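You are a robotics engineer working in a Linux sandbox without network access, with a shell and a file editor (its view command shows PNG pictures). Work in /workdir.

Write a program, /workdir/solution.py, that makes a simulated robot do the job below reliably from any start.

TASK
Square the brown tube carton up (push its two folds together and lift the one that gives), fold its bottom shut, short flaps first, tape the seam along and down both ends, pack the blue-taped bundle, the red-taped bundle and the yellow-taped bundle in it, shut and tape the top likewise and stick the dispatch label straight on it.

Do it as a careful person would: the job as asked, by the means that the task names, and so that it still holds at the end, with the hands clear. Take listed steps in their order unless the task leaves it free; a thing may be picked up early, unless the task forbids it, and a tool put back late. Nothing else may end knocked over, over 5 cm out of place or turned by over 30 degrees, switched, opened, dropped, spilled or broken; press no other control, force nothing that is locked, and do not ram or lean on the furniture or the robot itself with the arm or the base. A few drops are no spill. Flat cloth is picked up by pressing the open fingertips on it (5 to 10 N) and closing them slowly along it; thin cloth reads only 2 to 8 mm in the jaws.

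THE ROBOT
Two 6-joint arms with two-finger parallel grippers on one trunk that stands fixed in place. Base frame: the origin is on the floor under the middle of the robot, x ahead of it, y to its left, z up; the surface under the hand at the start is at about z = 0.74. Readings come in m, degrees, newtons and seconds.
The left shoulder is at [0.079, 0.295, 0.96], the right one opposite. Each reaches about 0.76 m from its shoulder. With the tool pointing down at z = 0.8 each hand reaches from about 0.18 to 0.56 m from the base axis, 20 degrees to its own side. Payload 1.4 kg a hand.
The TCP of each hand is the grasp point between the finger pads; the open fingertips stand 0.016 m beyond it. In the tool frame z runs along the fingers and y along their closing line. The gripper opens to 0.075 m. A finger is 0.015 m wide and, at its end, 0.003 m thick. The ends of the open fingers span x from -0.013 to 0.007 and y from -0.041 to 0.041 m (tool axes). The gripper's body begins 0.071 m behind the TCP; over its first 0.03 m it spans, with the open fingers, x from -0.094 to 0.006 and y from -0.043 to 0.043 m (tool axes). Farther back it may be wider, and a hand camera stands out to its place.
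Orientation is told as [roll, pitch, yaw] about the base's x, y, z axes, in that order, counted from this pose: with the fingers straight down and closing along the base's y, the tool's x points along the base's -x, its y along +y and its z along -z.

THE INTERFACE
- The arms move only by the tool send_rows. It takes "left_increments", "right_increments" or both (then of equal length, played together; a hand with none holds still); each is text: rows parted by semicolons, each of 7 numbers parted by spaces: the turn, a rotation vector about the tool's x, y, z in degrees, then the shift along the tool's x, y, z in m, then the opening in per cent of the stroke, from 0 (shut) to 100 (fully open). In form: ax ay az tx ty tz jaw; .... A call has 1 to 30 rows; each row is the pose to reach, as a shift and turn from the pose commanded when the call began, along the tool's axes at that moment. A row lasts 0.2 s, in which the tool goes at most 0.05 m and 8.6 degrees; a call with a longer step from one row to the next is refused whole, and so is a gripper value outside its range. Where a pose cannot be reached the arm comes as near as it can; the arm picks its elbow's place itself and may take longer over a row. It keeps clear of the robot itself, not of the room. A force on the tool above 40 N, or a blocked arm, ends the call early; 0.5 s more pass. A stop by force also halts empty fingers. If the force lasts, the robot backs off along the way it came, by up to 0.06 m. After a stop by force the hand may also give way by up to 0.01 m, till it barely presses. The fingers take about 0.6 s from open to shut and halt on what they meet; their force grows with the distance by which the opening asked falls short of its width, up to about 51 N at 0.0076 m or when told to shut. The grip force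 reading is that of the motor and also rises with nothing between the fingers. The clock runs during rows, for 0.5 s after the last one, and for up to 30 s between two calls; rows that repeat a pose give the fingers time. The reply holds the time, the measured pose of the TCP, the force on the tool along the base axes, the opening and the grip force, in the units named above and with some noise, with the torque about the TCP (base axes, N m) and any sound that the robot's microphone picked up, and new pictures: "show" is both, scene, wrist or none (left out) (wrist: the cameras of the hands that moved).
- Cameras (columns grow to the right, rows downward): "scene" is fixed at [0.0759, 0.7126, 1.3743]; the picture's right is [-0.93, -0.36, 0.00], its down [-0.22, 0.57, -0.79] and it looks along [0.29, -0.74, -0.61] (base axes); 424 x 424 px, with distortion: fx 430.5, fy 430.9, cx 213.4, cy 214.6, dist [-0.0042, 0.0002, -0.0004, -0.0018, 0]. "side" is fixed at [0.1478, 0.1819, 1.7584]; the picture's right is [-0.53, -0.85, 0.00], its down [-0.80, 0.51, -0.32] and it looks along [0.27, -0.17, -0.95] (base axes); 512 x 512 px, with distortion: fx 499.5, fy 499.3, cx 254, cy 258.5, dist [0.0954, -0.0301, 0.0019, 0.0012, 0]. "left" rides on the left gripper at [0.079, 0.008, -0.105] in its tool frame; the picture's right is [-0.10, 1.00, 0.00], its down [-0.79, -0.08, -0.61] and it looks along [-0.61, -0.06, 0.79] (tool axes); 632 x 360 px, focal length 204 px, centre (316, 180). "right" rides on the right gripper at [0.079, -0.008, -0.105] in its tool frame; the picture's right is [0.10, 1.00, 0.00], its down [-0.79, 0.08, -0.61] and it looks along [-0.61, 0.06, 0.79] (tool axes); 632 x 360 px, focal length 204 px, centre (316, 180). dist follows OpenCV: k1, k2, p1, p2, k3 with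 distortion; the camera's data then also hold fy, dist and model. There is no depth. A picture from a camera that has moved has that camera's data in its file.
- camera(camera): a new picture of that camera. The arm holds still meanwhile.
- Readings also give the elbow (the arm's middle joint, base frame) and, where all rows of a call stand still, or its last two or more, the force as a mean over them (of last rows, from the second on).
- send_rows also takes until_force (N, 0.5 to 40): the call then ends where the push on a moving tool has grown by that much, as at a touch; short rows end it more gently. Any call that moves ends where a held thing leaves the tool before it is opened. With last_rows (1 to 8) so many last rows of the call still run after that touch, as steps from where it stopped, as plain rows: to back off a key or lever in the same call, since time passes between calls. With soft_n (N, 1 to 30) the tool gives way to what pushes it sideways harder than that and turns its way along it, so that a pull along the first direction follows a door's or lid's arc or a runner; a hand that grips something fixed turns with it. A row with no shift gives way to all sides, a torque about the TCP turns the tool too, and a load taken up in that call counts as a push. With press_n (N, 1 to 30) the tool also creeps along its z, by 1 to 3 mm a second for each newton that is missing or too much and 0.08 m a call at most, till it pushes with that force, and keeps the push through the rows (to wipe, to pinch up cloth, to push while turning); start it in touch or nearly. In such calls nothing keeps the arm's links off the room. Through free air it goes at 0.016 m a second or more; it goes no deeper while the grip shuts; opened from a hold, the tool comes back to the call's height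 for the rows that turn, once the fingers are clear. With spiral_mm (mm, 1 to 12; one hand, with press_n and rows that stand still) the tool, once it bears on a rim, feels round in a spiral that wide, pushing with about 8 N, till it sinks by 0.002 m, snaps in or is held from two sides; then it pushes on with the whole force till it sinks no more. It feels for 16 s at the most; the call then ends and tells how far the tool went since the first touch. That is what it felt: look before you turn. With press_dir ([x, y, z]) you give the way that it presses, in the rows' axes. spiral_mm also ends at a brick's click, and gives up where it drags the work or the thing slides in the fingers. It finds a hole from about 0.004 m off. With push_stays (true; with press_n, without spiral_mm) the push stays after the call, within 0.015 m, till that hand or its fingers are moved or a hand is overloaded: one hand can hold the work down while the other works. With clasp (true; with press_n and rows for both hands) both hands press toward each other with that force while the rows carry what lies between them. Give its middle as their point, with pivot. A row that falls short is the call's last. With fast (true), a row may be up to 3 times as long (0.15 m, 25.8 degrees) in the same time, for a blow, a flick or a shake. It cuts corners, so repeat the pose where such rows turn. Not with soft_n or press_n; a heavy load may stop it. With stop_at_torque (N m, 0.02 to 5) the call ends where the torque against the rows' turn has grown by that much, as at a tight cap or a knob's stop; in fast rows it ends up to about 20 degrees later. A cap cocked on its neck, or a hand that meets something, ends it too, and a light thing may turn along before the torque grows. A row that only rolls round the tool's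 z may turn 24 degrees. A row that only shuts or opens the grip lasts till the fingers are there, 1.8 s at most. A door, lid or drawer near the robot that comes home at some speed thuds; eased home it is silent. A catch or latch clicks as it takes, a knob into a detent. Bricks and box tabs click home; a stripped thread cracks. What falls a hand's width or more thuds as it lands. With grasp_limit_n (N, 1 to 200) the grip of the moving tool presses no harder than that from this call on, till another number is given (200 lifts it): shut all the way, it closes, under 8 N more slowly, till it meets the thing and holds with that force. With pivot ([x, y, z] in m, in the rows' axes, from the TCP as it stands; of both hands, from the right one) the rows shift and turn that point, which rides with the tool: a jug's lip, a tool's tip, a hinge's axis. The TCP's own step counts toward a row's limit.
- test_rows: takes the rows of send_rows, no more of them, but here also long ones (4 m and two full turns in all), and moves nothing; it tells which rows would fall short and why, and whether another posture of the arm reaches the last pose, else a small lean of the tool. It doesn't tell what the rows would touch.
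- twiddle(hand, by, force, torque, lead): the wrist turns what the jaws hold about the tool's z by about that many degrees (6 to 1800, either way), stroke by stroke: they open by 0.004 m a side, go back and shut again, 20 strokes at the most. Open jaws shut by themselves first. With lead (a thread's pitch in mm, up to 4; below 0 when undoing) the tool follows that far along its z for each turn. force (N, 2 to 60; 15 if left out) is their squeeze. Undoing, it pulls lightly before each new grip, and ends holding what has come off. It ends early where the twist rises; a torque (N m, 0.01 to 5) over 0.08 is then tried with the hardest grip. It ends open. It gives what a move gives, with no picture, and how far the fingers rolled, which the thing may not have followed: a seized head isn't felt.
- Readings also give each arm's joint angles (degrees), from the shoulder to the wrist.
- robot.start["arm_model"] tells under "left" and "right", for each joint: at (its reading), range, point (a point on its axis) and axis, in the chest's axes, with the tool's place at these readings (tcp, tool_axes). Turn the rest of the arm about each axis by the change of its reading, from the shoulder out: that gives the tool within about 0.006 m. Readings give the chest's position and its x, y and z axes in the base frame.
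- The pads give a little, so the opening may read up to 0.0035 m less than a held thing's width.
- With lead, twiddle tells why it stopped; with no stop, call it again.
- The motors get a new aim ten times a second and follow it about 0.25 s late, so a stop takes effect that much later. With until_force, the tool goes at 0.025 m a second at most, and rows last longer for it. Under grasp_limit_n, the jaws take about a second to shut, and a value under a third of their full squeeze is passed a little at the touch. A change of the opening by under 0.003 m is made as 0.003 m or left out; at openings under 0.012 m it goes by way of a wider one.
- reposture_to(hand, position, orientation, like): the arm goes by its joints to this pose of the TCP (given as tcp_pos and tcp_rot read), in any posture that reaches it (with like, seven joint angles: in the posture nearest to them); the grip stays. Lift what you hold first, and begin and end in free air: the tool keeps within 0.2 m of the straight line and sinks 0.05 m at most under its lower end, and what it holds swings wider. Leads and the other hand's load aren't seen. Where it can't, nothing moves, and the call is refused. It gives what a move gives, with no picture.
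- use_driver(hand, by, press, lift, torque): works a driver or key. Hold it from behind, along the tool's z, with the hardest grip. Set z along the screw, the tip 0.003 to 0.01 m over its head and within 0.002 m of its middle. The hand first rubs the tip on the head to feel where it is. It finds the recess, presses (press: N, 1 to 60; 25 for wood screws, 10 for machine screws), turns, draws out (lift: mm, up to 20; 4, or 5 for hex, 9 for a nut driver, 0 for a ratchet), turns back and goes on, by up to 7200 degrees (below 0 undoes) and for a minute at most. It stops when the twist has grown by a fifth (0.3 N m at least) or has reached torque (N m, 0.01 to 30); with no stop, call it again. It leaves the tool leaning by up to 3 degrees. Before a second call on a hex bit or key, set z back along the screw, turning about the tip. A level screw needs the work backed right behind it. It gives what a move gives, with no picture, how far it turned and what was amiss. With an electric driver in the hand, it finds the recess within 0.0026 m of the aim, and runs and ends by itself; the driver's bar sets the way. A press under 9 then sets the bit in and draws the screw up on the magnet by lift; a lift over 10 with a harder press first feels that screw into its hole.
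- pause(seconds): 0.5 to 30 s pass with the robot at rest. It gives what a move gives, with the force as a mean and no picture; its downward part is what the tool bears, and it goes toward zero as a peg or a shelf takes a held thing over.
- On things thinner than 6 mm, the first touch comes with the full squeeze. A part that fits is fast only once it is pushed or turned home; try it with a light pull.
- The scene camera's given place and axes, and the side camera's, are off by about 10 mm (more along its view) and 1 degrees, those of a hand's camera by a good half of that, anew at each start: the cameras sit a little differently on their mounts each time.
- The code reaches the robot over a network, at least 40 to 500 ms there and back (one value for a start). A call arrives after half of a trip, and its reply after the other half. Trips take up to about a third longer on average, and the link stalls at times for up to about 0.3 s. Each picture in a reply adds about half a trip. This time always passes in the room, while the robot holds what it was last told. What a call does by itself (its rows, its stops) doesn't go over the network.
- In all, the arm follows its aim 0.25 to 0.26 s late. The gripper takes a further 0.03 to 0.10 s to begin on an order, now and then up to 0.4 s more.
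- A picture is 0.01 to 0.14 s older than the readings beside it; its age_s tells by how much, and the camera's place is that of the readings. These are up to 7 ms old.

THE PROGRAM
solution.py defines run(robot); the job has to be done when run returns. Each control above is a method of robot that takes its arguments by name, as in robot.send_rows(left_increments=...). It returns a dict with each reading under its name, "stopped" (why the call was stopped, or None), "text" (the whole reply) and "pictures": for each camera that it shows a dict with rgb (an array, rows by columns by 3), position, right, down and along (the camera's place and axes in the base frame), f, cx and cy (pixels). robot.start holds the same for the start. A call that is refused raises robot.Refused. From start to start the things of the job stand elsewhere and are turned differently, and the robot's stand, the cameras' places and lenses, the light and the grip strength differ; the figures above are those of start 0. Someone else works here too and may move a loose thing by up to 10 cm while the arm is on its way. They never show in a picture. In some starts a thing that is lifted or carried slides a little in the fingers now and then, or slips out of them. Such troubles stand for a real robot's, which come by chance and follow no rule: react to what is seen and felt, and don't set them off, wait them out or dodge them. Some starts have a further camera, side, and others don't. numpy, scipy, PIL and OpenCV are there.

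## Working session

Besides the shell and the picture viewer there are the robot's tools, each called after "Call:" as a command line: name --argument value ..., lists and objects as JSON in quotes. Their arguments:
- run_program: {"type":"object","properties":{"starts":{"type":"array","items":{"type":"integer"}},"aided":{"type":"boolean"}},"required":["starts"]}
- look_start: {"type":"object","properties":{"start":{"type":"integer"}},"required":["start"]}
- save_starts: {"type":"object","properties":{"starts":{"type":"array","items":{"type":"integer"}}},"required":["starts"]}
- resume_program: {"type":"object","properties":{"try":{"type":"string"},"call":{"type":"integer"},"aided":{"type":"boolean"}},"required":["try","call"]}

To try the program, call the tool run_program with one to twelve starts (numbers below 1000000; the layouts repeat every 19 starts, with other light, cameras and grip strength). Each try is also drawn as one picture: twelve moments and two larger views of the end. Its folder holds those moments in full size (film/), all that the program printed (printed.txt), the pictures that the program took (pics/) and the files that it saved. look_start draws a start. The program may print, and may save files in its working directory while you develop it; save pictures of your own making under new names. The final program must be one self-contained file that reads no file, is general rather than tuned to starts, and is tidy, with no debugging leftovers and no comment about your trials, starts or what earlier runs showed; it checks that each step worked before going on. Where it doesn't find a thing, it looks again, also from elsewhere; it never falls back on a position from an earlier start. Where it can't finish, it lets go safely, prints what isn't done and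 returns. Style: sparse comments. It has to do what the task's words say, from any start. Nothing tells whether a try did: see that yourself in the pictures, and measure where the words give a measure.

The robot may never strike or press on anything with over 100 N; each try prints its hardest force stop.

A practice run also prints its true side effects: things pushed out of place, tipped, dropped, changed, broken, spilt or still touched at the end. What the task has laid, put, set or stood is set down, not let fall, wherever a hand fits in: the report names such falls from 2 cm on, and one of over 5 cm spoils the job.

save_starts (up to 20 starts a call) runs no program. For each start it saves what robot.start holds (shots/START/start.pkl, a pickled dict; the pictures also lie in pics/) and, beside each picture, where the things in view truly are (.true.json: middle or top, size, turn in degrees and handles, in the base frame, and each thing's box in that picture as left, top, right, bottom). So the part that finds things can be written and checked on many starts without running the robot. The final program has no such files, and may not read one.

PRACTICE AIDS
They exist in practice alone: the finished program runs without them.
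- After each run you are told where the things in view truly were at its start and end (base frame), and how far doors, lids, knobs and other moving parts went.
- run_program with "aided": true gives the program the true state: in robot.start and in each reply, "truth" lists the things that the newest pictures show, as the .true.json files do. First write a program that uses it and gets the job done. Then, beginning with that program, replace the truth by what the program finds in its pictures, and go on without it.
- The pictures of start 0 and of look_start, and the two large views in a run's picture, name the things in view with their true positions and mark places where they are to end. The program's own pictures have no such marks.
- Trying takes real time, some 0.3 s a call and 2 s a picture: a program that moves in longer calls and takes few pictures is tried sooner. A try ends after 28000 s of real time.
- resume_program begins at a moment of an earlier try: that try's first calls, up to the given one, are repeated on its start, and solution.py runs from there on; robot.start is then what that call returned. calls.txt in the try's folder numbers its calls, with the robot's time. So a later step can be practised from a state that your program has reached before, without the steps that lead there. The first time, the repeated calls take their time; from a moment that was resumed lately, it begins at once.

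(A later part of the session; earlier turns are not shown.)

```bash
cd /workdir && cat src/65_planning.py
```

```text
# ---------------------------------------------------------------- planning

EITHER = (-1, 0, 1, 0)


def plan(**ranges):
    """Marks a method that works a motion out, and rates its ease, for values within these ranges."""
    def mark(method):
        method.ranges = ranges
        return method
    return mark


def sign(value):
    return np.where(value < 0, -1.0, 1.0)


class Planner(Eyes):
    def __init__(self, robot):
        super().__init__(robot)
        self.grips, self.homes, self.moves, self.confirmed, self.located = {}, {}, 0, None, None

    def best(self, method, *given, **ranges):
        return self.suited(method, *given, search(lambda c: [method(*given, c).ease], effort=2, **{**method.ranges, **ranges}))

    def suited(self, method, *given):
        motion = method(*given)
        motion.c, motion.ease = given[-1], np.min(motion.ease)
        return motion

    def best_spot(self, uses, **ranges):
        """The spot that suits all its uses, each a planning method with its arguments. Gives the spot and its ease.

        Each spot tries several variants of each use; those that did well at good spots are bred on."""
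        rng, stock, variants = np.random.default_rng(3), {}, 8

        def rated(spots):
            for k, (method, *given) in enumerate(uses(spot(*np.repeat(spots, variants, 0).T))):
                low, wished, high, _, named = spans(method.ranges)
                size = (len(spots) * variants, len(low))
                parents = rng.choice(stock.get(k, [wished]), size[0]) + rng.normal(size=size) * (high - low) * rng.choice((0, 0.04, 0.12), size)
                trials = np.where(rng.random(size) < (0.08 if stock else 0.7), rng.uniform(low, high, size), np.clip(parents, low, high))
                ease = method(*given, named(trials.T)).ease.reshape(-1, variants)
                yield np.column_stack([ease.max(1), trials.reshape(*ease.shape, -1)[np.arange(len(ease)), ease.argmax(1)]])

        def score(c):
            fittest = [np.vstack(parts) for parts in zip(*map(rated, np.array_split(vec(c.x, c.y, c.yaw), len(c.x) // 60)))]
            eases = [trials[:, 0] for trials in fittest]
            good = np.argsort(-np.minimum(eases, 15).sum(0))[:len(c.x) // 4]
            stock.update({k: trials[good, 1:] for k, trials in enumerate(fittest)})
            return eases

        c = search(score, effort=2, **ranges)
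        return spot(c.x, c.y, c.yaw), c.ease

    def well_placed(self, uses, enough, moving, move, *given, **ranges):
        """Tells whether the carton's spot suits some uses; if there is a clearly better one, moves it there instead."""
        carton = self.carton
        ease = min(self.best(*use).ease for use in uses(carton))
        if ease < max(enough - 4 * self.moves, -6):
            goal, better = self.best_spot(lambda at: [*uses(carton.but(at=at)), (moving, carton, *given, at)], **ranges)
            if better > ease + 4 and (np.array(carton.at.gap(goal)) > (0.012, 3)).any():
                self.moves += 1
                move(*given, goal)
                return False
        self.moves = 0
        return True

    def room(self, box, without=()):
        """The ease for a thing that fills this box."""
        points = box.points((7, 5, 3))
        gaps = [np.minimum(other.distance(points).min(-1), box.distance(other.points()).min(-1)) for other in self.obstacles("carton", *without)]
        return least(*[8 + 1000 * gap for gap in gaps])

    def support(self, box):
        """How far inside the edge of table and bench a box stands."""
        cells = np.round((box.points((5, 3, 1)) - PLAN[0, 0]) / CELL).astype(int)
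        return least(1000 * self.footing[tuple(np.clip(cells[..., k], 0, PLAN.shape[k] - 1) for k in range(2))].min(-1))

    # ------------------------------------------------------------ keeping track of things

    def place(self, carton):
        self.carton = carton
        self.boxes["carton"] = carton.boxes()

    def fit(self, guess, views, doubt, reaches):
        def carton(v):
            return guess.but(at=spot(*v[:3]), corner=v[3], flaps=v[4:])

        values = np.array([*guess.at.p[:2], guess.at.yaw, guess.corner, *guess.flaps])
        fit = adjust(lambda v: carton(v).shapes(), values, np.multiply((0.01, 0.01, 3, 3, 4, 4, 4, 4), doubt), views, reaches, finest=0.0016)
        fit.carton = carton(fit.values)
        return fit

    def inspect(self, hands, doubt=1, enough=0.6):
        """Corrects the carton's place and shape from where the cameras are now. Tells whether they show it about as expected."""
        fit = self.fit(self.carton, self.shoot(*hands, *self.fixed), doubt, (20, 10, 5, 3))
        if fit.share > enough:
            self.place(fit.carton)
        return fit.share > enough

    def review(self, hands, *others):
        """Sees what has become of the carton: what was expected, or else one of the others."""
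        if not self.inspect(hands, 2):
            self.locate(self.carton, *others)

    def locate(self, *guesses):
        """Looks for the carton with the hands clear, wherever near its guessed places it may be."""
        guesses = guesses or [self.carton]
        for attempt in range(3):
            views = []
            for hand in HANDS:
                target = guesses[0].frame @ vec(0, 0, -DEPTH / 2)
                if self.peer(hand, target, slope=(20, 55 - 12 * attempt, 80), distance=(0.25, 0.36, 0.6), avoid=self.wary(0.06)):
                    views += self.shoot(hand)
            views += self.shoot(*self.fixed)
            fits = [self.fit(guess, views, 3, (24, 12, 6, 3)) for guess in guesses]
            if max(fit.share for fit in fits) < 0.75:
                shifts = np.arange(-0.15, 0.16, 0.03)
                trials = [guess.but(at=guess.at.moved(x, y).turned(rz(turn)))
                          for guess in guesses for x in shifts for y in shifts for turn in (-40, -20, 0, 20, 40)]
                trials.sort(key=lambda trial: -overlap(views, *trial.shapes()[0]))
                fits += [self.fit(trial, views, 4, (30, 20, 12, 6, 3)) for trial in trials[:5]]
            fit = max(fits, key=lambda fit: fit.share * fit.matched)
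            if fit.share > 0.65 - 0.04 * attempt:
                self.located = fit.carton
                return self.place(fit.carton)
        raise Trouble("the carton cannot be made out")

    def wary(self, margin):
        points = np.vstack([box.points() for box in self.boxes["carton"]])
        return [Box(Pose(), points.min(0) - margin, points.max(0) + margin)]

    def check(self, thing, *hands):
        """Corrects a thing's place from where the cameras are now; if it has gone, finds it anew and says so."""
        at, views = self.at[thing.name], self.shoot(*hands, *self.fixed, screens=self.boxes["carton"])
        fit = adjust(lambda v: thing.shapes(spot(*v)), (*at.p[:2], at.yaw), (0.008, 0.008, 3), views, (14, 7, 4, 3))
        if fit.share > thing.share and fit.matched > 15:
            self.note(thing, fit.values)
            return at.gap(self.at[thing.name])[0] < 0.015
        if at is self.confirmed:
            return True
        self.look_for(thing)
        self.confirmed = self.at[thing.name] if at.gap(self.at[thing.name])[0] < 0.01 else None
        return False

    def look_for(self, thing):
        near, views, screens = self.at[thing.name].p, [], self.boxes["carton"]
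        for hand in sorted(HANDS, key=lambda hand: norm(ROOT[hand] - near)) * 2:
            self.reach(OTHER[hand], REST[OTHER[hand]])
            if self.peer(hand, near, slope=(35, 50 if views else 70, 89), distance=(0.22, 0.33, 0.6), avoid=[LOW_DOWN]):
                more = self.shoot(hand, *self.fixed, screens=screens)
                views += more
                for some in (more, more[:1], views):
                    place = self.spy(thing, some, near)
                    if place is not None:
                        return self.note(thing, place)
        for more in self.sweep(screens):
            views += more
            place = self.spy(thing, views)
            if place is not None:
                return self.note(thing, place)
        raise Trouble("the %s is nowhere to be seen" % thing.name)

    # ------------------------------------------------------------ getting there and away

    def rest(self, *hands):
        for hand in hands or HANDS:
            if self.aimed(hand).gap(REST[hand])[0] > 0.01:
                self.go(hand, REST[hand])

    def stand_by(self, motion):
        """Takes the hands to where a motion begins, and a hand that it does not use out of the way."""
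        if motion.ease < -7:
            raise Trouble("there is no room for the arms")
        for hand in set(HANDS) - set(motion.ready):
            self.rest(hand)
        for hand, (pose, jaw) in motion.ready.items():
            jaw = self.jaw[hand] if self.load[hand][0] else jaw
            self.grip(hand, jaw)
            if not jaw and not self.load[hand][0] and self.width(hand) > 0.0015:
                raise Trouble("the fingers have caught on something")
            if self.stance(hand, pose, jaw, self.held[hand]).apart(self.stance(OTHER[hand])) < min(motion.ease, 30) - 2:
                self.rest(OTHER[hand])
            self.go(hand, pose)

    def prepare(self, method, *given, **ranges):
        """Plans a motion at the carton, goes to its beginning, and suits it to what is seen from there."""
        motion = self.best(method, self.carton, *given, **ranges)
        self.stand_by(motion)
        expected = self.carton
        if not self.inspect(motion.ready, 1, 0.35 if expected is self.located else 0.5) or expected.at.gap(self.carton.at)[0] > 0.02:
            raise Trouble("the carton is not where it was")
        return self.suited(method, self.carton, *given, motion.c)

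    def withdraw(self):
        """Lets go of the carton and draws the hands back from whatever they touch."""
        for hand in HANDS:
            self.settle(hand)
            if min(self.stance(hand).gap(box) for box in [TABLE_TOP, *self.obstacles("trunk")]) > 20:
                continue
            if 0.001 < self.width(hand) < 0.008:
                self.grip(hand, 40)
            tool, other = self.tool(hand), self.stance(OTHER[hand])
            away = lambda c: tool.along(z=-c.back).moved(z=c.up)

            def score(c):
                arm = self.stance(hand, away(c), self.jaw[hand], self.held[hand])
                return [self.ease(arm, beside=other, avoid=[TABLE_TOP, *self.boxes.get("carton", ())])]

            try:
                self.move(0.06, **{hand: away(search(score, back=(0, 0.05, 0.09), up=(0, 0.02, 0.12)))})
            except Trouble:
                pass

    # ------------------------------------------------------------ carrying things

    def holds(self, thing):
        return self.width(thing.hand) > thing.widths[0]

    def grasp(self, thing, method, *given, **ranges):
        """Closes the fingers on a thing on the table."""
        hand = thing.hand
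        for _ in range(5):
            motion = self.best(method, self.at[thing.name], *given, **ranges)
            self.stand_by(motion)
            if not self.check(thing, hand):
                continue
            self.homes.setdefault(thing.name, self.at[thing.name])
            pose = self.at[thing.name] @ motion.grip
            self.move(0.08, **{hand: [pose.moved(z=0.04), pose.moved(z=0.01)]})
            self.exact(0.002, **{hand: pose})
            if self.tool(hand).gap(pose)[0] < thing.leeway:
                self.grip(hand, 0, thing.squeeze)
            if self.holds(thing) and self.width(hand) < thing.widths[1]:
                self.grips[thing.name] = motion.grip
                self.hold(hand, motion.grip, thing.balls, thing.weight)
                del self.boxes[thing.name]
                return motion
            self.grip(hand, thing.jaw)
            self.move(0.1, **{hand: pose.moved(z=0.06)})
            self.look_for(thing)
        raise Trouble("the %s cannot be taken hold of" % thing.name)

    def lift(self, thing, method, *given, **ranges):
        grip = self.grasp(thing, method, *given, **ranges).grip
        self.move(0.06, **{thing.hand: (self.at[thing.name] @ grip).moved(z=0.025)})
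        self.check_grip(thing)

    def views_of_load(self, hand, *cameras):
        balls, self.held[hand] = self.held[hand], NOTHING
        views = self.shoot(*cameras)
        self.held[hand] = balls
        return views

    def check_grip(self, thing):
        """Sees how a carried thing has slid between the pads. A little is allowed for; after more it has to be taken anew."""
        views, tool, meant = self.views_of_load(thing.hand, thing.hand), self.tool(thing.hand), self.grips[thing.name]
        if not self.holds(thing):
            raise Trouble("the %s has slipped out" % thing.name)
        fits = [adjust(lambda v: thing.shapes(tool @ nudge(v) @ meant.inv()), (0, 0, down, 0, tilt, 0), (0.006, 0.002, 0.005, 1.5, 4, 1), views, (24, 12, 6, 3))
                for down, tilt in ((0, 0), (0.012, 0), (0.026, 0), (0, -12), (0, 12))]
        fit = max(fits, key=lambda fit: fit.share * (1.25 if fit is fits[0] else 1))
        if fit.share > 0.4 and fit.matched > 15:
            self.grips[thing.name] = meant @ nudge(fit.values * (1, 0, 1, 0, 1, 0)).inv()
            self.hold(thing.hand, self.grips[thing.name], thing.balls, thing.weight)
            if norm(fit.values[:3]) > 0.012 or abs(fit.values[4]) > 7:
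                raise Trouble("the %s has slid in the fingers" % thing.name)
        return fit

    def set_down(self, thing, pose, jaw):
        """Lowers a thing from just above its place, and lets go."""
        self.move(0.05, **{thing.hand: pose.moved(z=0.006)})
        self.hold(thing.hand)
        self.move(0.05, **{thing.hand: pose})
        self.grip(thing.hand, jaw)
        del self.grips[thing.name]

    def lay(self, thing, goal):
        pose = goal @ self.grips[thing.name]
        if self.aimed(thing.hand).gap(pose)[0] > 0.035:
            self.go(thing.hand, pose.moved(z=0.03))
        self.set_down(thing, pose, thing.jaw)
        self.note(thing, (*goal.p[:2], goal.yaw))
        self.move(0.1, **{thing.hand: pose.moved(z=0.06)})
        self.check(thing, thing.hand)

    def free_hands(self):
        """Lays a carried thing back where it was, or finds it where it has fallen."""
        lost = {}
        for thing in (GUN, *BUNDLES):
            if thing.name in self.grips and not self.holds(thing):
                lost[thing.name] = self.tool(thing.hand) @ self.grips.pop(thing.name).inv()
                self.note(thing, (*lost[thing.name].p[:2], lost[thing.name].yaw))
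                self.hold(thing.hand)
        self.withdraw()
        for thing in (GUN, *BUNDLES):
            if thing.name in self.grips:
                self.lay(thing, self.at[thing.name])
            elif thing.name in lost:
                self.look_for(thing)

    def guesses(self):
        carton = self.carton
        if isinstance(carton, Lying):
            return [carton] + [carton.but(corner=corner) for corner in (88, 45, 20, 4) if not carton.sealed]
        return [carton] + [carton.but(flaps=flaps) for flaps in FLAP_STAGES]

    def persist(self, done, advance, patience=6):
        """Takes step after step, looking afresh after any trouble, until the result is there."""
        troubles, self.boxes["trunk"] = [], GUARDED
        while len(troubles) < patience:
            try:
                if troubles:
                    self.free_hands()
                    self.locate(*self.guesses())
                for _ in range(14):
                    if done():
                        return
                    advance()
                raise Trouble("the steps lead nowhere")
            except (Trouble, self.robot.Refused) as trouble:
                troubles.append(trouble)
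        raise Trouble(troubles[-1])
```

```bash
cd /workdir && cat src/40_sight.py src/50_things.py
```

```text
# ---------------------------------------------------------------- sight

CARD_COLOUR = vec(166, 136, 98)
TINTS = {
    "card": lambda r, g, b, s: np.minimum((r - b) / s - 0.055, 0.33 - (r - b) / s) / 0.06,
    "white": lambda r, g, b, s: np.minimum((b - 125) / 50, (0.09 - np.abs(r - b) / s) / 0.03),
    "orange": lambda r, g, b, s: np.minimum((r - b) / s - 0.22, (r - g) / s - 0.085) / 0.05,
    "red": lambda r, g, b, s: np.minimum((r - g) / s - 0.1, (r - g - 2.5 * (g - b)) / s - 0.02) / 0.05,
    "yellow": lambda r, g, b, s: np.minimum((g - b - 1.3 * (r - g)) / s - 0.025, (r - b) / s - 0.065) / 0.03,
    "green": lambda r, g, b, s: np.minimum((2 * g - r - b) / s - 0.025, (g - np.maximum(r, b)) / s + 0.014) / 0.016,
    "blue": lambda r, g, b, s: np.minimum(((b - r) / s - 0.075) / 0.06, (b - 95) / 30),
    "navy": lambda r, g, b, s: ((b - r) / s - 0.13) / 0.08,
}


def slab(pose, low, high):
    return pose @ np.array([(x, y, z) for x in (low[0], high[0]) for y in (low[1], high[1]) for z in (low[2], high[2])])


def drum(pose, radius, low, high, sides=20):
    turns = np.arange(sides) * 360 / sides
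    return pose @ np.vstack([vec(radius * cos(turns), radius * sin(turns), z) for z in (low, high)])


def gripper_solids(width):
    """The gripper as its own camera sees it, in tool axes."""
    finger = np.array([(0.007, -0.002, 0.017), (-0.01, -0.002, 0.017), (0.007, 0.004, 0.017), (0.006, 0.013, -0.02),
                       (0.006, -0.002, -0.07), (0.006, 0.024, -0.058), (0.006, 0.02, -0.072), (-0.055, -0.002, -0.052)])
    return [(finger + vec(0, width / 2, 0)) * vec(1, side, 1) for side in (1, -1)] + [
        slab(Pose(), (-0.09, -0.046, -0.12), (0.007, 0.046, -0.063))]


def pick(image, spots, outside=0.0):
    spots = np.float32(spots)
    return cv2.remap(image, spots[..., 0], spots[..., 1], cv2.INTER_LINEAR, borderValue=outside)


class View:
    """A picture, the place of its camera, and what hides things in it."""

    def __init__(self, camera, picture, readings, widths):
        self.camera, self.raw, self.readings, self.widths = camera, picture["rgb"], readings, widths
        u, _, v = np.linalg.svd(np.column_stack([picture["right"], picture["down"], picture["along"]]))
        self.pose = self.given = Pose(picture["position"], u @ v)
        self.mount = readings[camera].inv() @ self.given if camera in HANDS else None
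        self.focal = vec(picture["f"], picture.get("fy", picture["f"]))
        self.centre = vec(picture["cx"], picture["cy"]) - 0.5
        self.dist = picture.get("dist")
        self.size = self.raw.shape[:2]

    def develop(self, gain, balls, boxes, solids):
        self.gain, self.tints = np.float32(gain), {}
        rows, columns = np.mgrid[1.5:self.size[0]:4, 1.5:self.size[1]:4]
        rays = unit(vec((columns - self.centre[0]) / self.focal[0], (rows - self.centre[1]) / self.focal[1], 1)) @ self.pose.R.T
        offsets = balls[:, :3] - self.pose.p
        along = rays @ offsets.T
        front = np.where((along > 0) & (norm(offsets) ** 2 - along ** 2 < balls[:, 3] ** 2), along, 9).min(-1)
        for box in boxes:
            front = np.minimum(front, box.hit(self.pose.p, rays))
        front[self.paint(solids, 4) > 0] = 0
        self.front = cv2.erode(np.float32(front), np.ones((3, 3), np.uint8))

    def project(self, points, pose=None):
        pose = pose or self.pose
        local = (points - pose.p) @ pose.R
        xy = local[..., :2] / np.maximum(local[..., 2:], 0.005)
        if self.dist is not None:
            k1, k2, p1, p2, k3 = self.dist
            x, y = xy[..., 0], xy[..., 1]
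            r = np.minimum(x * x + y * y, 0.7)
            grow = 1 + r * (k1 + r * (k2 + r * k3))
            xy = vec(x * grow + 2 * p1 * x * y + p2 * (r + 2 * x * x), y * grow + p1 * (r + 2 * y * y) + 2 * p2 * x * y)
        return xy * self.focal + self.centre

    def depth(self, points):
        return (points - self.pose.p) @ self.pose.R[:, 2]

    def sees(self, points):
        spots = self.project(points)
        inside = ((spots > 3) & (spots < vec(*self.size[::-1]) - 4)).all(-1) & (self.depth(points) > 0.02)
        cells = np.where(inside[..., None], spots // 4, 0).astype(int)
        return inside & (norm(points - self.pose.p) < self.front[cells[..., 1], cells[..., 0]] + 0.01)

    def paint(self, solids, shrink=1):
        mask = np.zeros([math.ceil((n - (shrink - 1) / 2) / shrink) for n in self.size], np.uint8)
        for solid in solids:
            depth = self.depth(solid) - 0.01
            if (depth < 0).any():
                cuts = [a + (b - a) * da / (da - db) for a, da in zip(solid, depth) for b, db in zip(solid, depth) if da > 0 > db]
                solid = np.array([*solid[depth > 0], *cuts])
            if len(solid):
                spots = (self.project(solid) + 0.5) / shrink - 0.5
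                cv2.fillConvexPoly(mask, cv2.convexHull(np.int32(spots * 16)), 1, shift=4)
        return mask

    def tint(self, colour):
        """For each pixel, how surely it has that colour."""
        if colour not in self.tints:
            r, g, b = np.moveaxis(cv2.GaussianBlur(self.raw * self.gain, (0, 0), 0.7), -1, 0)
            self.tints[colour] = np.uint8(255 * np.clip(TINTS.get(colour, colour)(r, g, b, r + g + b + 30), 0, 1))
        return self.tints[colour] / np.float32(255)


def evidence(views, colour, points):
    """For an array of points, from -1 to 1: how surely the cameras see that colour there."""
    total = weights = 0
    for view in views:
        rays = points - view.pose.p
        weight = view.sees(points) * np.abs(rays[..., 2]) / norm(rays) ** 3
        total = total + weight * (2 * pick(view.tint(colour), view.project(points)) - 1)
        weights = weights + weight
    return total / (weights + 0.05)


CELL = 0.005
PLAN = vec(*np.meshgrid(np.arange(0, 1.0, CELL), np.arange(-0.85, 0.85, CELL), indexing="ij"), 0)


def find(views, probes, yaws, allowed=True):
    """The place on the table, and its score, where some probes (colour, x, y, z, weight) fit best."""
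    pad, (rows, columns) = 80, PLAN.shape[:2]
    maps = {key: np.pad(np.float32(evidence(views, key[0], PLAN + UP * (TABLE + key[1]))), pad)
            for key in {(colour, z) for colour, _, _, z, _ in probes}}
    best = (-np.inf, None)
    for yaw in yaws:
        total = np.where(allowed, np.zeros((rows, columns), np.float32), -np.inf)
        for colour, x, y, z, weight in probes:
            i, j = np.round(rz(yaw)[:2, :2] @ (x, y) / CELL).astype(int) + pad
            total += weight * maps[colour, z][i:i + rows, j:j + columns]
        total = cv2.blur(np.maximum(total, -1000), (3, 3))
        if total.max() > best[0]:
            best = total.max(), (*PLAN[np.unravel_index(total.argmax(), total.shape)][:2], yaw)
    return np.array(best[1]), best[0] / sum(abs(probe[4]) for probe in probes)


def outline(view, solids, step=4.0):
    """Points on the outline of some convex solids: two corners, the share between them, and the outward normal."""
    first, found = 0, []
    for solid in solids:
        spots, ahead = view.project(solid), np.flatnonzero(view.depth(solid) > 0.012)
        if len(ahead) > 2:
            hull = ahead[cv2.convexHull(np.float32(spots[ahead]), returnPoints=False).ravel()]
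            for i, j in zip(hull, np.roll(hull, -1)):
                along = spots[j] - spots[i]
                length = math.hypot(*along)
                count = min(int(length / step + 0.6), 100)
                found += [(first + i, first + j, (k + 0.5) / count, along[1] / length, -along[0] / length) for k in range(count)]
        first += len(solid)
    found = np.array(found).reshape(-1, 5)
    if not len(found):
        return found
    points = between(np.vstack(solids), found)
    covered = pick(view.paint(solids), (view.project(points) + 2.5 * found[:, 3:])[None])[0] > 0
    return found[view.sees(points) & ~covered]


def between(corners, samples):
    a, b = corners[samples[:, 0].astype(int)], corners[samples[:, 1].astype(int)]
    return a + samples[:, 2:3] * (b - a)


def seek(view, colour, spots, normals, reach):
    """How far along each normal the colour ends, and how clearly."""
    t = np.arange(-reach - 3, reach + 3.01, 0.5)
    profile = pick(view.tint(colour), spots[:, None] + t[:, None] * normals[:, None], np.nan)
    side = 6 if reach > 5 else 4
    step = np.nan_to_num(cv2.filter2D(profile, -1, np.float32([[1] * side + [0] + [-1] * side]) / side)[:, 6:-6])
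    best = (step * (1 - 0.3 * (t[6:-6] / reach) ** 2)).argmax(1)
    shift, clear = t[6:-6][best], step[np.arange(len(best)), best]
    t = np.arange(-2.5, 2.51, 0.5)
    colours = pick(view.raw, spots[:, None] + (shift[:, None] + t)[..., None] * normals[:, None]) * view.gain
    inner, outer = colours[:, :2].mean(1), colours[:, -2:].mean(1)
    share = np.einsum("ntc,nc->nt", colours - outer[:, None], inner - outer) / (((inner - outer) ** 2).sum(1)[:, None] + 1)
    return shift + 0.5 * (np.clip(share, 0, 1).sum(1) - len(t) / 2), clear


def adjust(model, start, spread, views, reaches=(16, 8, 4, 3), cameras=None, usual=None, finest=0.0):
    """Fits a model's outlines to pictures. model(values) gives (colour, solids) pairs, cameras(values) the views' poses.

    Misses count in pixels, but close to a camera in no finer steps than the finest length."""
    spread = np.array(spread, float)
    start, x = (np.array(start, float), np.zeros(len(start))) if usual is None else (usual, (start - usual) / spread)
    poses_at = lambda x: cameras(start + x * spread) if cameras else [view.pose for view in views]
    for reach in reaches:
        marks, tried = [], np.zeros(len(views))
        shapes = model(start + x * spread)
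        for k, (view, pose) in enumerate(zip(views, poses_at(x))):
            view.pose = pose
            for n, (colour, solids) in enumerate(shapes):
                samples = outline(view, solids)
                if len(samples):
                    points = between(np.vstack(solids), samples)
                    spots, grain = view.project(points), np.maximum(1, finest * view.focal[0] / view.depth(points))[:, None]
                    shift, clear = seek(view, colour, spots, samples[:, 3:] * grain, reach)
                    samples[:, 3:] /= grain
                    marks.append((k, n, samples[clear > 0.4], ((spots * samples[:, 3:]).sum(1) + shift)[clear > 0.4]))
                    tried[k] += len(samples)

        def misses(x):
            corners, poses = [np.vstack(solids) for _, solids in model(start + x * spread)], poses_at(x)
            return np.concatenate([np.zeros(0)] + [(views[k].project(between(corners[n], samples), poses[k]) * samples[:, 3:]).sum(1)
                                                   - edge for k, n, samples, edge in marks])

        miss = misses(x)
        slope = np.column_stack([(misses(x + d) - miss) / 0.001 for d in 0.001 * np.eye(len(x))])
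        change = np.zeros(len(x))
        for scale in np.geomspace(reach, max(reach / 6, 1.0), 8):
            weight = 1 / (1 + ((miss + slope @ change) / scale) ** 2) ** 2 / (3 * scale) ** 2
            normal = slope.T @ (slope * weight[:, None]) + np.eye(len(x))
            change = -np.linalg.solve(normal, slope.T @ (weight * miss) + x)
        x = x + change
    owners = np.array([k for k, _, samples, _ in marks for _ in samples], int)
    matched = np.bincount(owners[np.abs(misses(x)) < 2.5], minlength=len(views))
    return SimpleNamespace(values=start + x * spread, doubt=np.sqrt(np.diag(np.linalg.inv(normal))) * spread,
                           matched=matched.sum(), share=matched.sum() / max(tried.sum(), 1), shares=(matched + 3) / (tried + 4))


def overlap(views, colour, solids):
    """How much more of a model's silhouette lies on its colour than off it."""
    total = 0.0
    for view in views:
        shown = view.front > norm(np.vstack(solids).mean(0) - view.pose.p)
        total += ((2 * view.tint(colour)[1::4, 1::4][:len(shown), :shown.shape[1]] - 1) * shown * view.paint(solids, 4)).sum()
    return total


# ---------------------------------------------------------------- the things

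CARD = 0.0036
LENGTH, WIDTH, DEPTH = 0.24, 0.16, 0.101
HALF = ((LENGTH + CARD) / 2, (WIDTH + CARD) / 2)
SPAN = (WIDTH / 2, LENGTH / 2) * 2
FLAP, SLOT = 0.08, 0.004

# The carton's x points to the robot's left or toward the robot, so the flaps are the left, near, right and far one.
SIDES = ("left", "near", "right", "far")
OPEN, CREASED, TRAPPED, FOLDED, SHUT = (0, 0, 0, 0), (50, 0, 50, 0), (85, 0, 85, 35), (85, 42, 85, 42), (90, 90, 90, 90)
FLAP_STAGES = (OPEN, (0, 0, 50, 0), CREASED, TRAPPED, FOLDED, SHUT)


class Carton:
    """Stands at a spot, its lower end open or sealed. The frame is in the middle of the upper mouth, x along the seam.

    Sides count round from +x, so 0 and 2 are the short ones."""

    def __init__(self, at, corner=90.0, flaps=OPEN, sealed=False):
        self.at, self.corner, self.flaps, self.sealed = at, corner, tuple(flaps), sealed
        self.height = DEPTH + 0.001 + (CARD if sealed else FLAP)
        self.frame = self.mouth()

    def mouth(self):
        return self.at.along(z=self.height)

    def but(self, **changes):
        return type(self)(**{"at": self.at, "corner": self.corner, "flaps": self.flaps, "sealed": self.sealed, **changes})

    def reversed(self):
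        return self.but(at=self.at.turned(rz(180)), flaps=self.flaps[2:] + self.flaps[:2])

    def wall(self, k):
        """The middle of a wall's upper edge: x outward, y along the edge."""
        slant = vec(cos(self.corner), sin(self.corner), 0)
        middle, facing = (vec(LENGTH / 2, 0, 0), self.corner - 90) if k % 2 == 0 else (WIDTH / 2 * slant, 90)
        return self.frame @ (Pose(R=rz(180 * (k // 2))) @ Pose(middle, rz(facing)).along(CARD / 2))

    def flap(self, k, angle):
        """A flap's axes: x out of its outer face, z from its hinge to its edge."""
        return self.wall(k).along(z=-CARD * (k % 2 == 0)).turned(ry(-np.asarray(angle)))

    def shapes(self):
        solids = []
        for k, half in enumerate(SPAN):
            lower = self.wall(k).along(z=-DEPTH + CARD * (k % 2 == 0)).turned(rx(180) @ ry(-90 * self.sealed))
            solids.append(slab(self.wall(k), (-CARD / 2, -half, -DEPTH), (CARD / 2, half, 0)))
            solids += [slab(pose, (-CARD / 2, SLOT - half, 0), (CARD / 2, half - SLOT, FLAP)) for pose in (self.flap(k, self.flaps[k]), lower)]
        return [("card", solids)]

    def walls(self):
        return [Box(self.wall(k), (-CARD / 2, -half, -self.height), (CARD / 2, half, 0)) for k, half in enumerate(SPAN)]

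    def leaf(self, k, angle=None):
        flap = self.flap(k, self.flaps[k] if angle is None else angle)
        return Box(flap, (-CARD / 2, SLOT - SPAN[k], 0), (CARD / 2, SPAN[k] - SLOT, FLAP))

    def boxes(self):
        return self.walls() + [self.leaf(k) for k in range(4)]

    def bulk(self, above=0.0):
        return Box(self.frame, (-HALF[0] - CARD / 2, -HALF[1] - CARD / 2, -self.height), (HALF[0] + CARD / 2, HALF[1] + CARD / 2, above))


class Lying(Carton):
    """On a long wall, with the spot under the middle of it: x toward the fold that rises, y away from the mouth."""

    def mouth(self):
        return self.at @ Pose(vec(WIDTH / 2 * cos(self.corner), -DEPTH / 2, CARD + WIDTH / 2 * sin(self.corner)), rx(90))


def row(colour, z, xs, ys, weight=1.0):
    return [(colour, x, y, z, weight) for x in np.atleast_1d(xs) for y in np.atleast_1d(ys)]


def ring(colour, z, x, y, radius, count):
    return [(colour, x + radius * cos(a), y + radius * sin(a), z, 1.0) for a in np.arange(count) * 360 / count]


FLAT = SimpleNamespace(
    name="carton", yaws=np.arange(-165, -14, 3), least=0.45,
    probes=row("card", 0.008, np.linspace(-0.105, 0.265, 7), (-0.112, 0, 0.112)) + row("card", 0.008, (-0.105, 0.265), (-0.055, 0.055))
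    + row("card", 0.008, np.linspace(-0.1, 0.26, 6), (-0.15, 0.15), -1) + row("card", 0.008, (-0.14, 0.3), (-0.1, -0.03, 0.03, 0.1), -1),
    shapes=lambda at: Lying(at, 2).shapes(),
    boxes=lambda at: [Box(at, (-0.124, -0.131, 0), (0.284, 0.131, 0.013))])

BAND, BUNDLE_HALF = 0.062, vec(0.11, 0.019, 0.0175)


def bundle(colour):
    return SimpleNamespace(
        name=colour + " bundle", colour=colour, in_shade="navy" if colour == "blue" else colour, yaws=np.arange(-90, 90, 5), least=0.45, share=0.25,
        hand="left", jaw=80, squeeze=40, leeway=0.006, widths=(0.029, 0.047), weight=4.0,
        balls=np.array([(x, 0, BUNDLE_HALF[2], 0.02) for x in np.linspace(-0.095, 0.095, 7)]),
        probes=row(colour, 0.025, (-BAND - 0.005, -BAND + 0.005, BAND - 0.005, BAND + 0.005), (-0.006, 0.006))
        + row(colour, 0.025, (-0.1, -0.02, 0.02, 0.1), 0, -1),
        shapes=lambda at: [(colour, [drum(at @ Pose((x, 0, 0.017), ry(90)), 0.019, -0.012, 0.012, 12) for x in (-BAND, BAND)])],
        boxes=lambda at: [Box(at.along(z=BUNDLE_HALF[2]), -BUNDLE_HALF, BUNDLE_HALF)])


BUNDLES = [bundle(colour) for colour in ("blue", "red", "yellow")]

# The tape gun lies on its side, its nose toward +x.
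ROLL, ROLLER, GUN_MIDDLE = vec(0.034, 0.01, 0), vec(0.142, -0.05, 0), 0.029
GUN = SimpleNamespace(
    name="tape gun", yaws=np.arange(-180, 180, 5), least=0.34, share=0.42,
    hand="right", jaw=70, squeeze=200, leeway=0.009, widths=(0.017, 0.026), weight=4.9,
    balls=np.array([(x, -0.017, GUN_MIDDLE, 0.02) for x in (-0.138, -0.105)] + [(0.1, -0.025, GUN_MIDDLE, 0.031), (0.14, -0.043, GUN_MIDDLE, 0.028)]
                   + [(0.028 + 0.03 * cos(a), 0.007 + 0.03 * sin(a), GUN_MIDDLE, 0.03) for a in range(0, 360, 72)]),
    probes=ring("orange", 0.053, *ROLL[:2], 0.045, 8) + ring("navy", 0.053, *ROLL[:2], 0.024, 4)
    + row("navy", 0.035, np.linspace(-0.14, -0.05, 6), -0.017) + row("navy", 0.035, (-0.12, -0.07), (-0.055, 0.02), -1),
    shapes=lambda at: [("orange", [drum(at.along(*ROLL), 0.053, 0.004, 0.052)]),
                       ("navy", [drum(at.along(*ROLL), 0.036, 0.051, 0.052)]),
                       ("navy", [slab(at, (-0.1535, -0.027, 0.014), (-0.028, -0.007, 0.044))])],
    boxes=lambda at: [Box(at, (-0.155, -0.03, 0), (-0.03, -0.004, 0.048)), Box(at, (-0.035, -0.055, 0), (0.09, 0.064, 0.058)),
                      Box(at, (0.09, -0.063, 0), (0.157, -0.01, 0.056))])

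# The label lies on its feeder and overhangs it toward -x.
LABEL_HALF, LABEL_HEIGHT = (0.057, 0.038), 0.0752
LABEL = SimpleNamespace(
    name="label", yaws=np.arange(-60, 91, 5), least=0.35, share=0.55,
    probes=row("white", LABEL_HEIGHT, (-0.048, -0.015, 0.015, 0.048), (-0.03, 0.03))
    + row("white", LABEL_HEIGHT, (-0.04, 0, 0.04), (-0.05, 0.05), -1) + row("white", LABEL_HEIGHT, (-0.07, 0.07), (-0.02, 0.02), -1),
    shapes=lambda at: [("white", [slab(at, (-LABEL_HALF[0], -LABEL_HALF[1], LABEL_HEIGHT), (*LABEL_HALF, LABEL_HEIGHT + 0.0001))])],
    boxes=lambda at: [Box(at, (-0.036, -0.06, 0), (0.086, 0.06, 0.076)), Box(at, (-0.057, -0.038, 0.072), (0, 0.038, 0.078))])

# The leaflet leans back toward +x from the middle of its foot.
LEANING = 27.0
LEAFLET = SimpleNamespace(
    name="leaflet", yaws=np.arange(-30, 76, 3), least=0.3,
    probes=[probe for z in (0.02, 0.12, 0.24) for x in [z * sin(LEANING) / cos(LEANING)] for probe in
            row("white", z, x, np.linspace(-0.195, 0.195, 7)) + row("white", z, x, (-0.235, 0.235), -1)]
    + row("white", 0.02, -0.035, np.linspace(-0.195, 0.195, 7), -1),
    shapes=lambda at: [("white", [slab(at.turned(ry(LEANING)), (0, -0.21, 0), (0.0001, 0.21, 0.297))])],
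    boxes=lambda at: [Box(at.turned(ry(LEANING)), (0, -0.21, -0.05), (0.25, 0.21, 0.297))])
```

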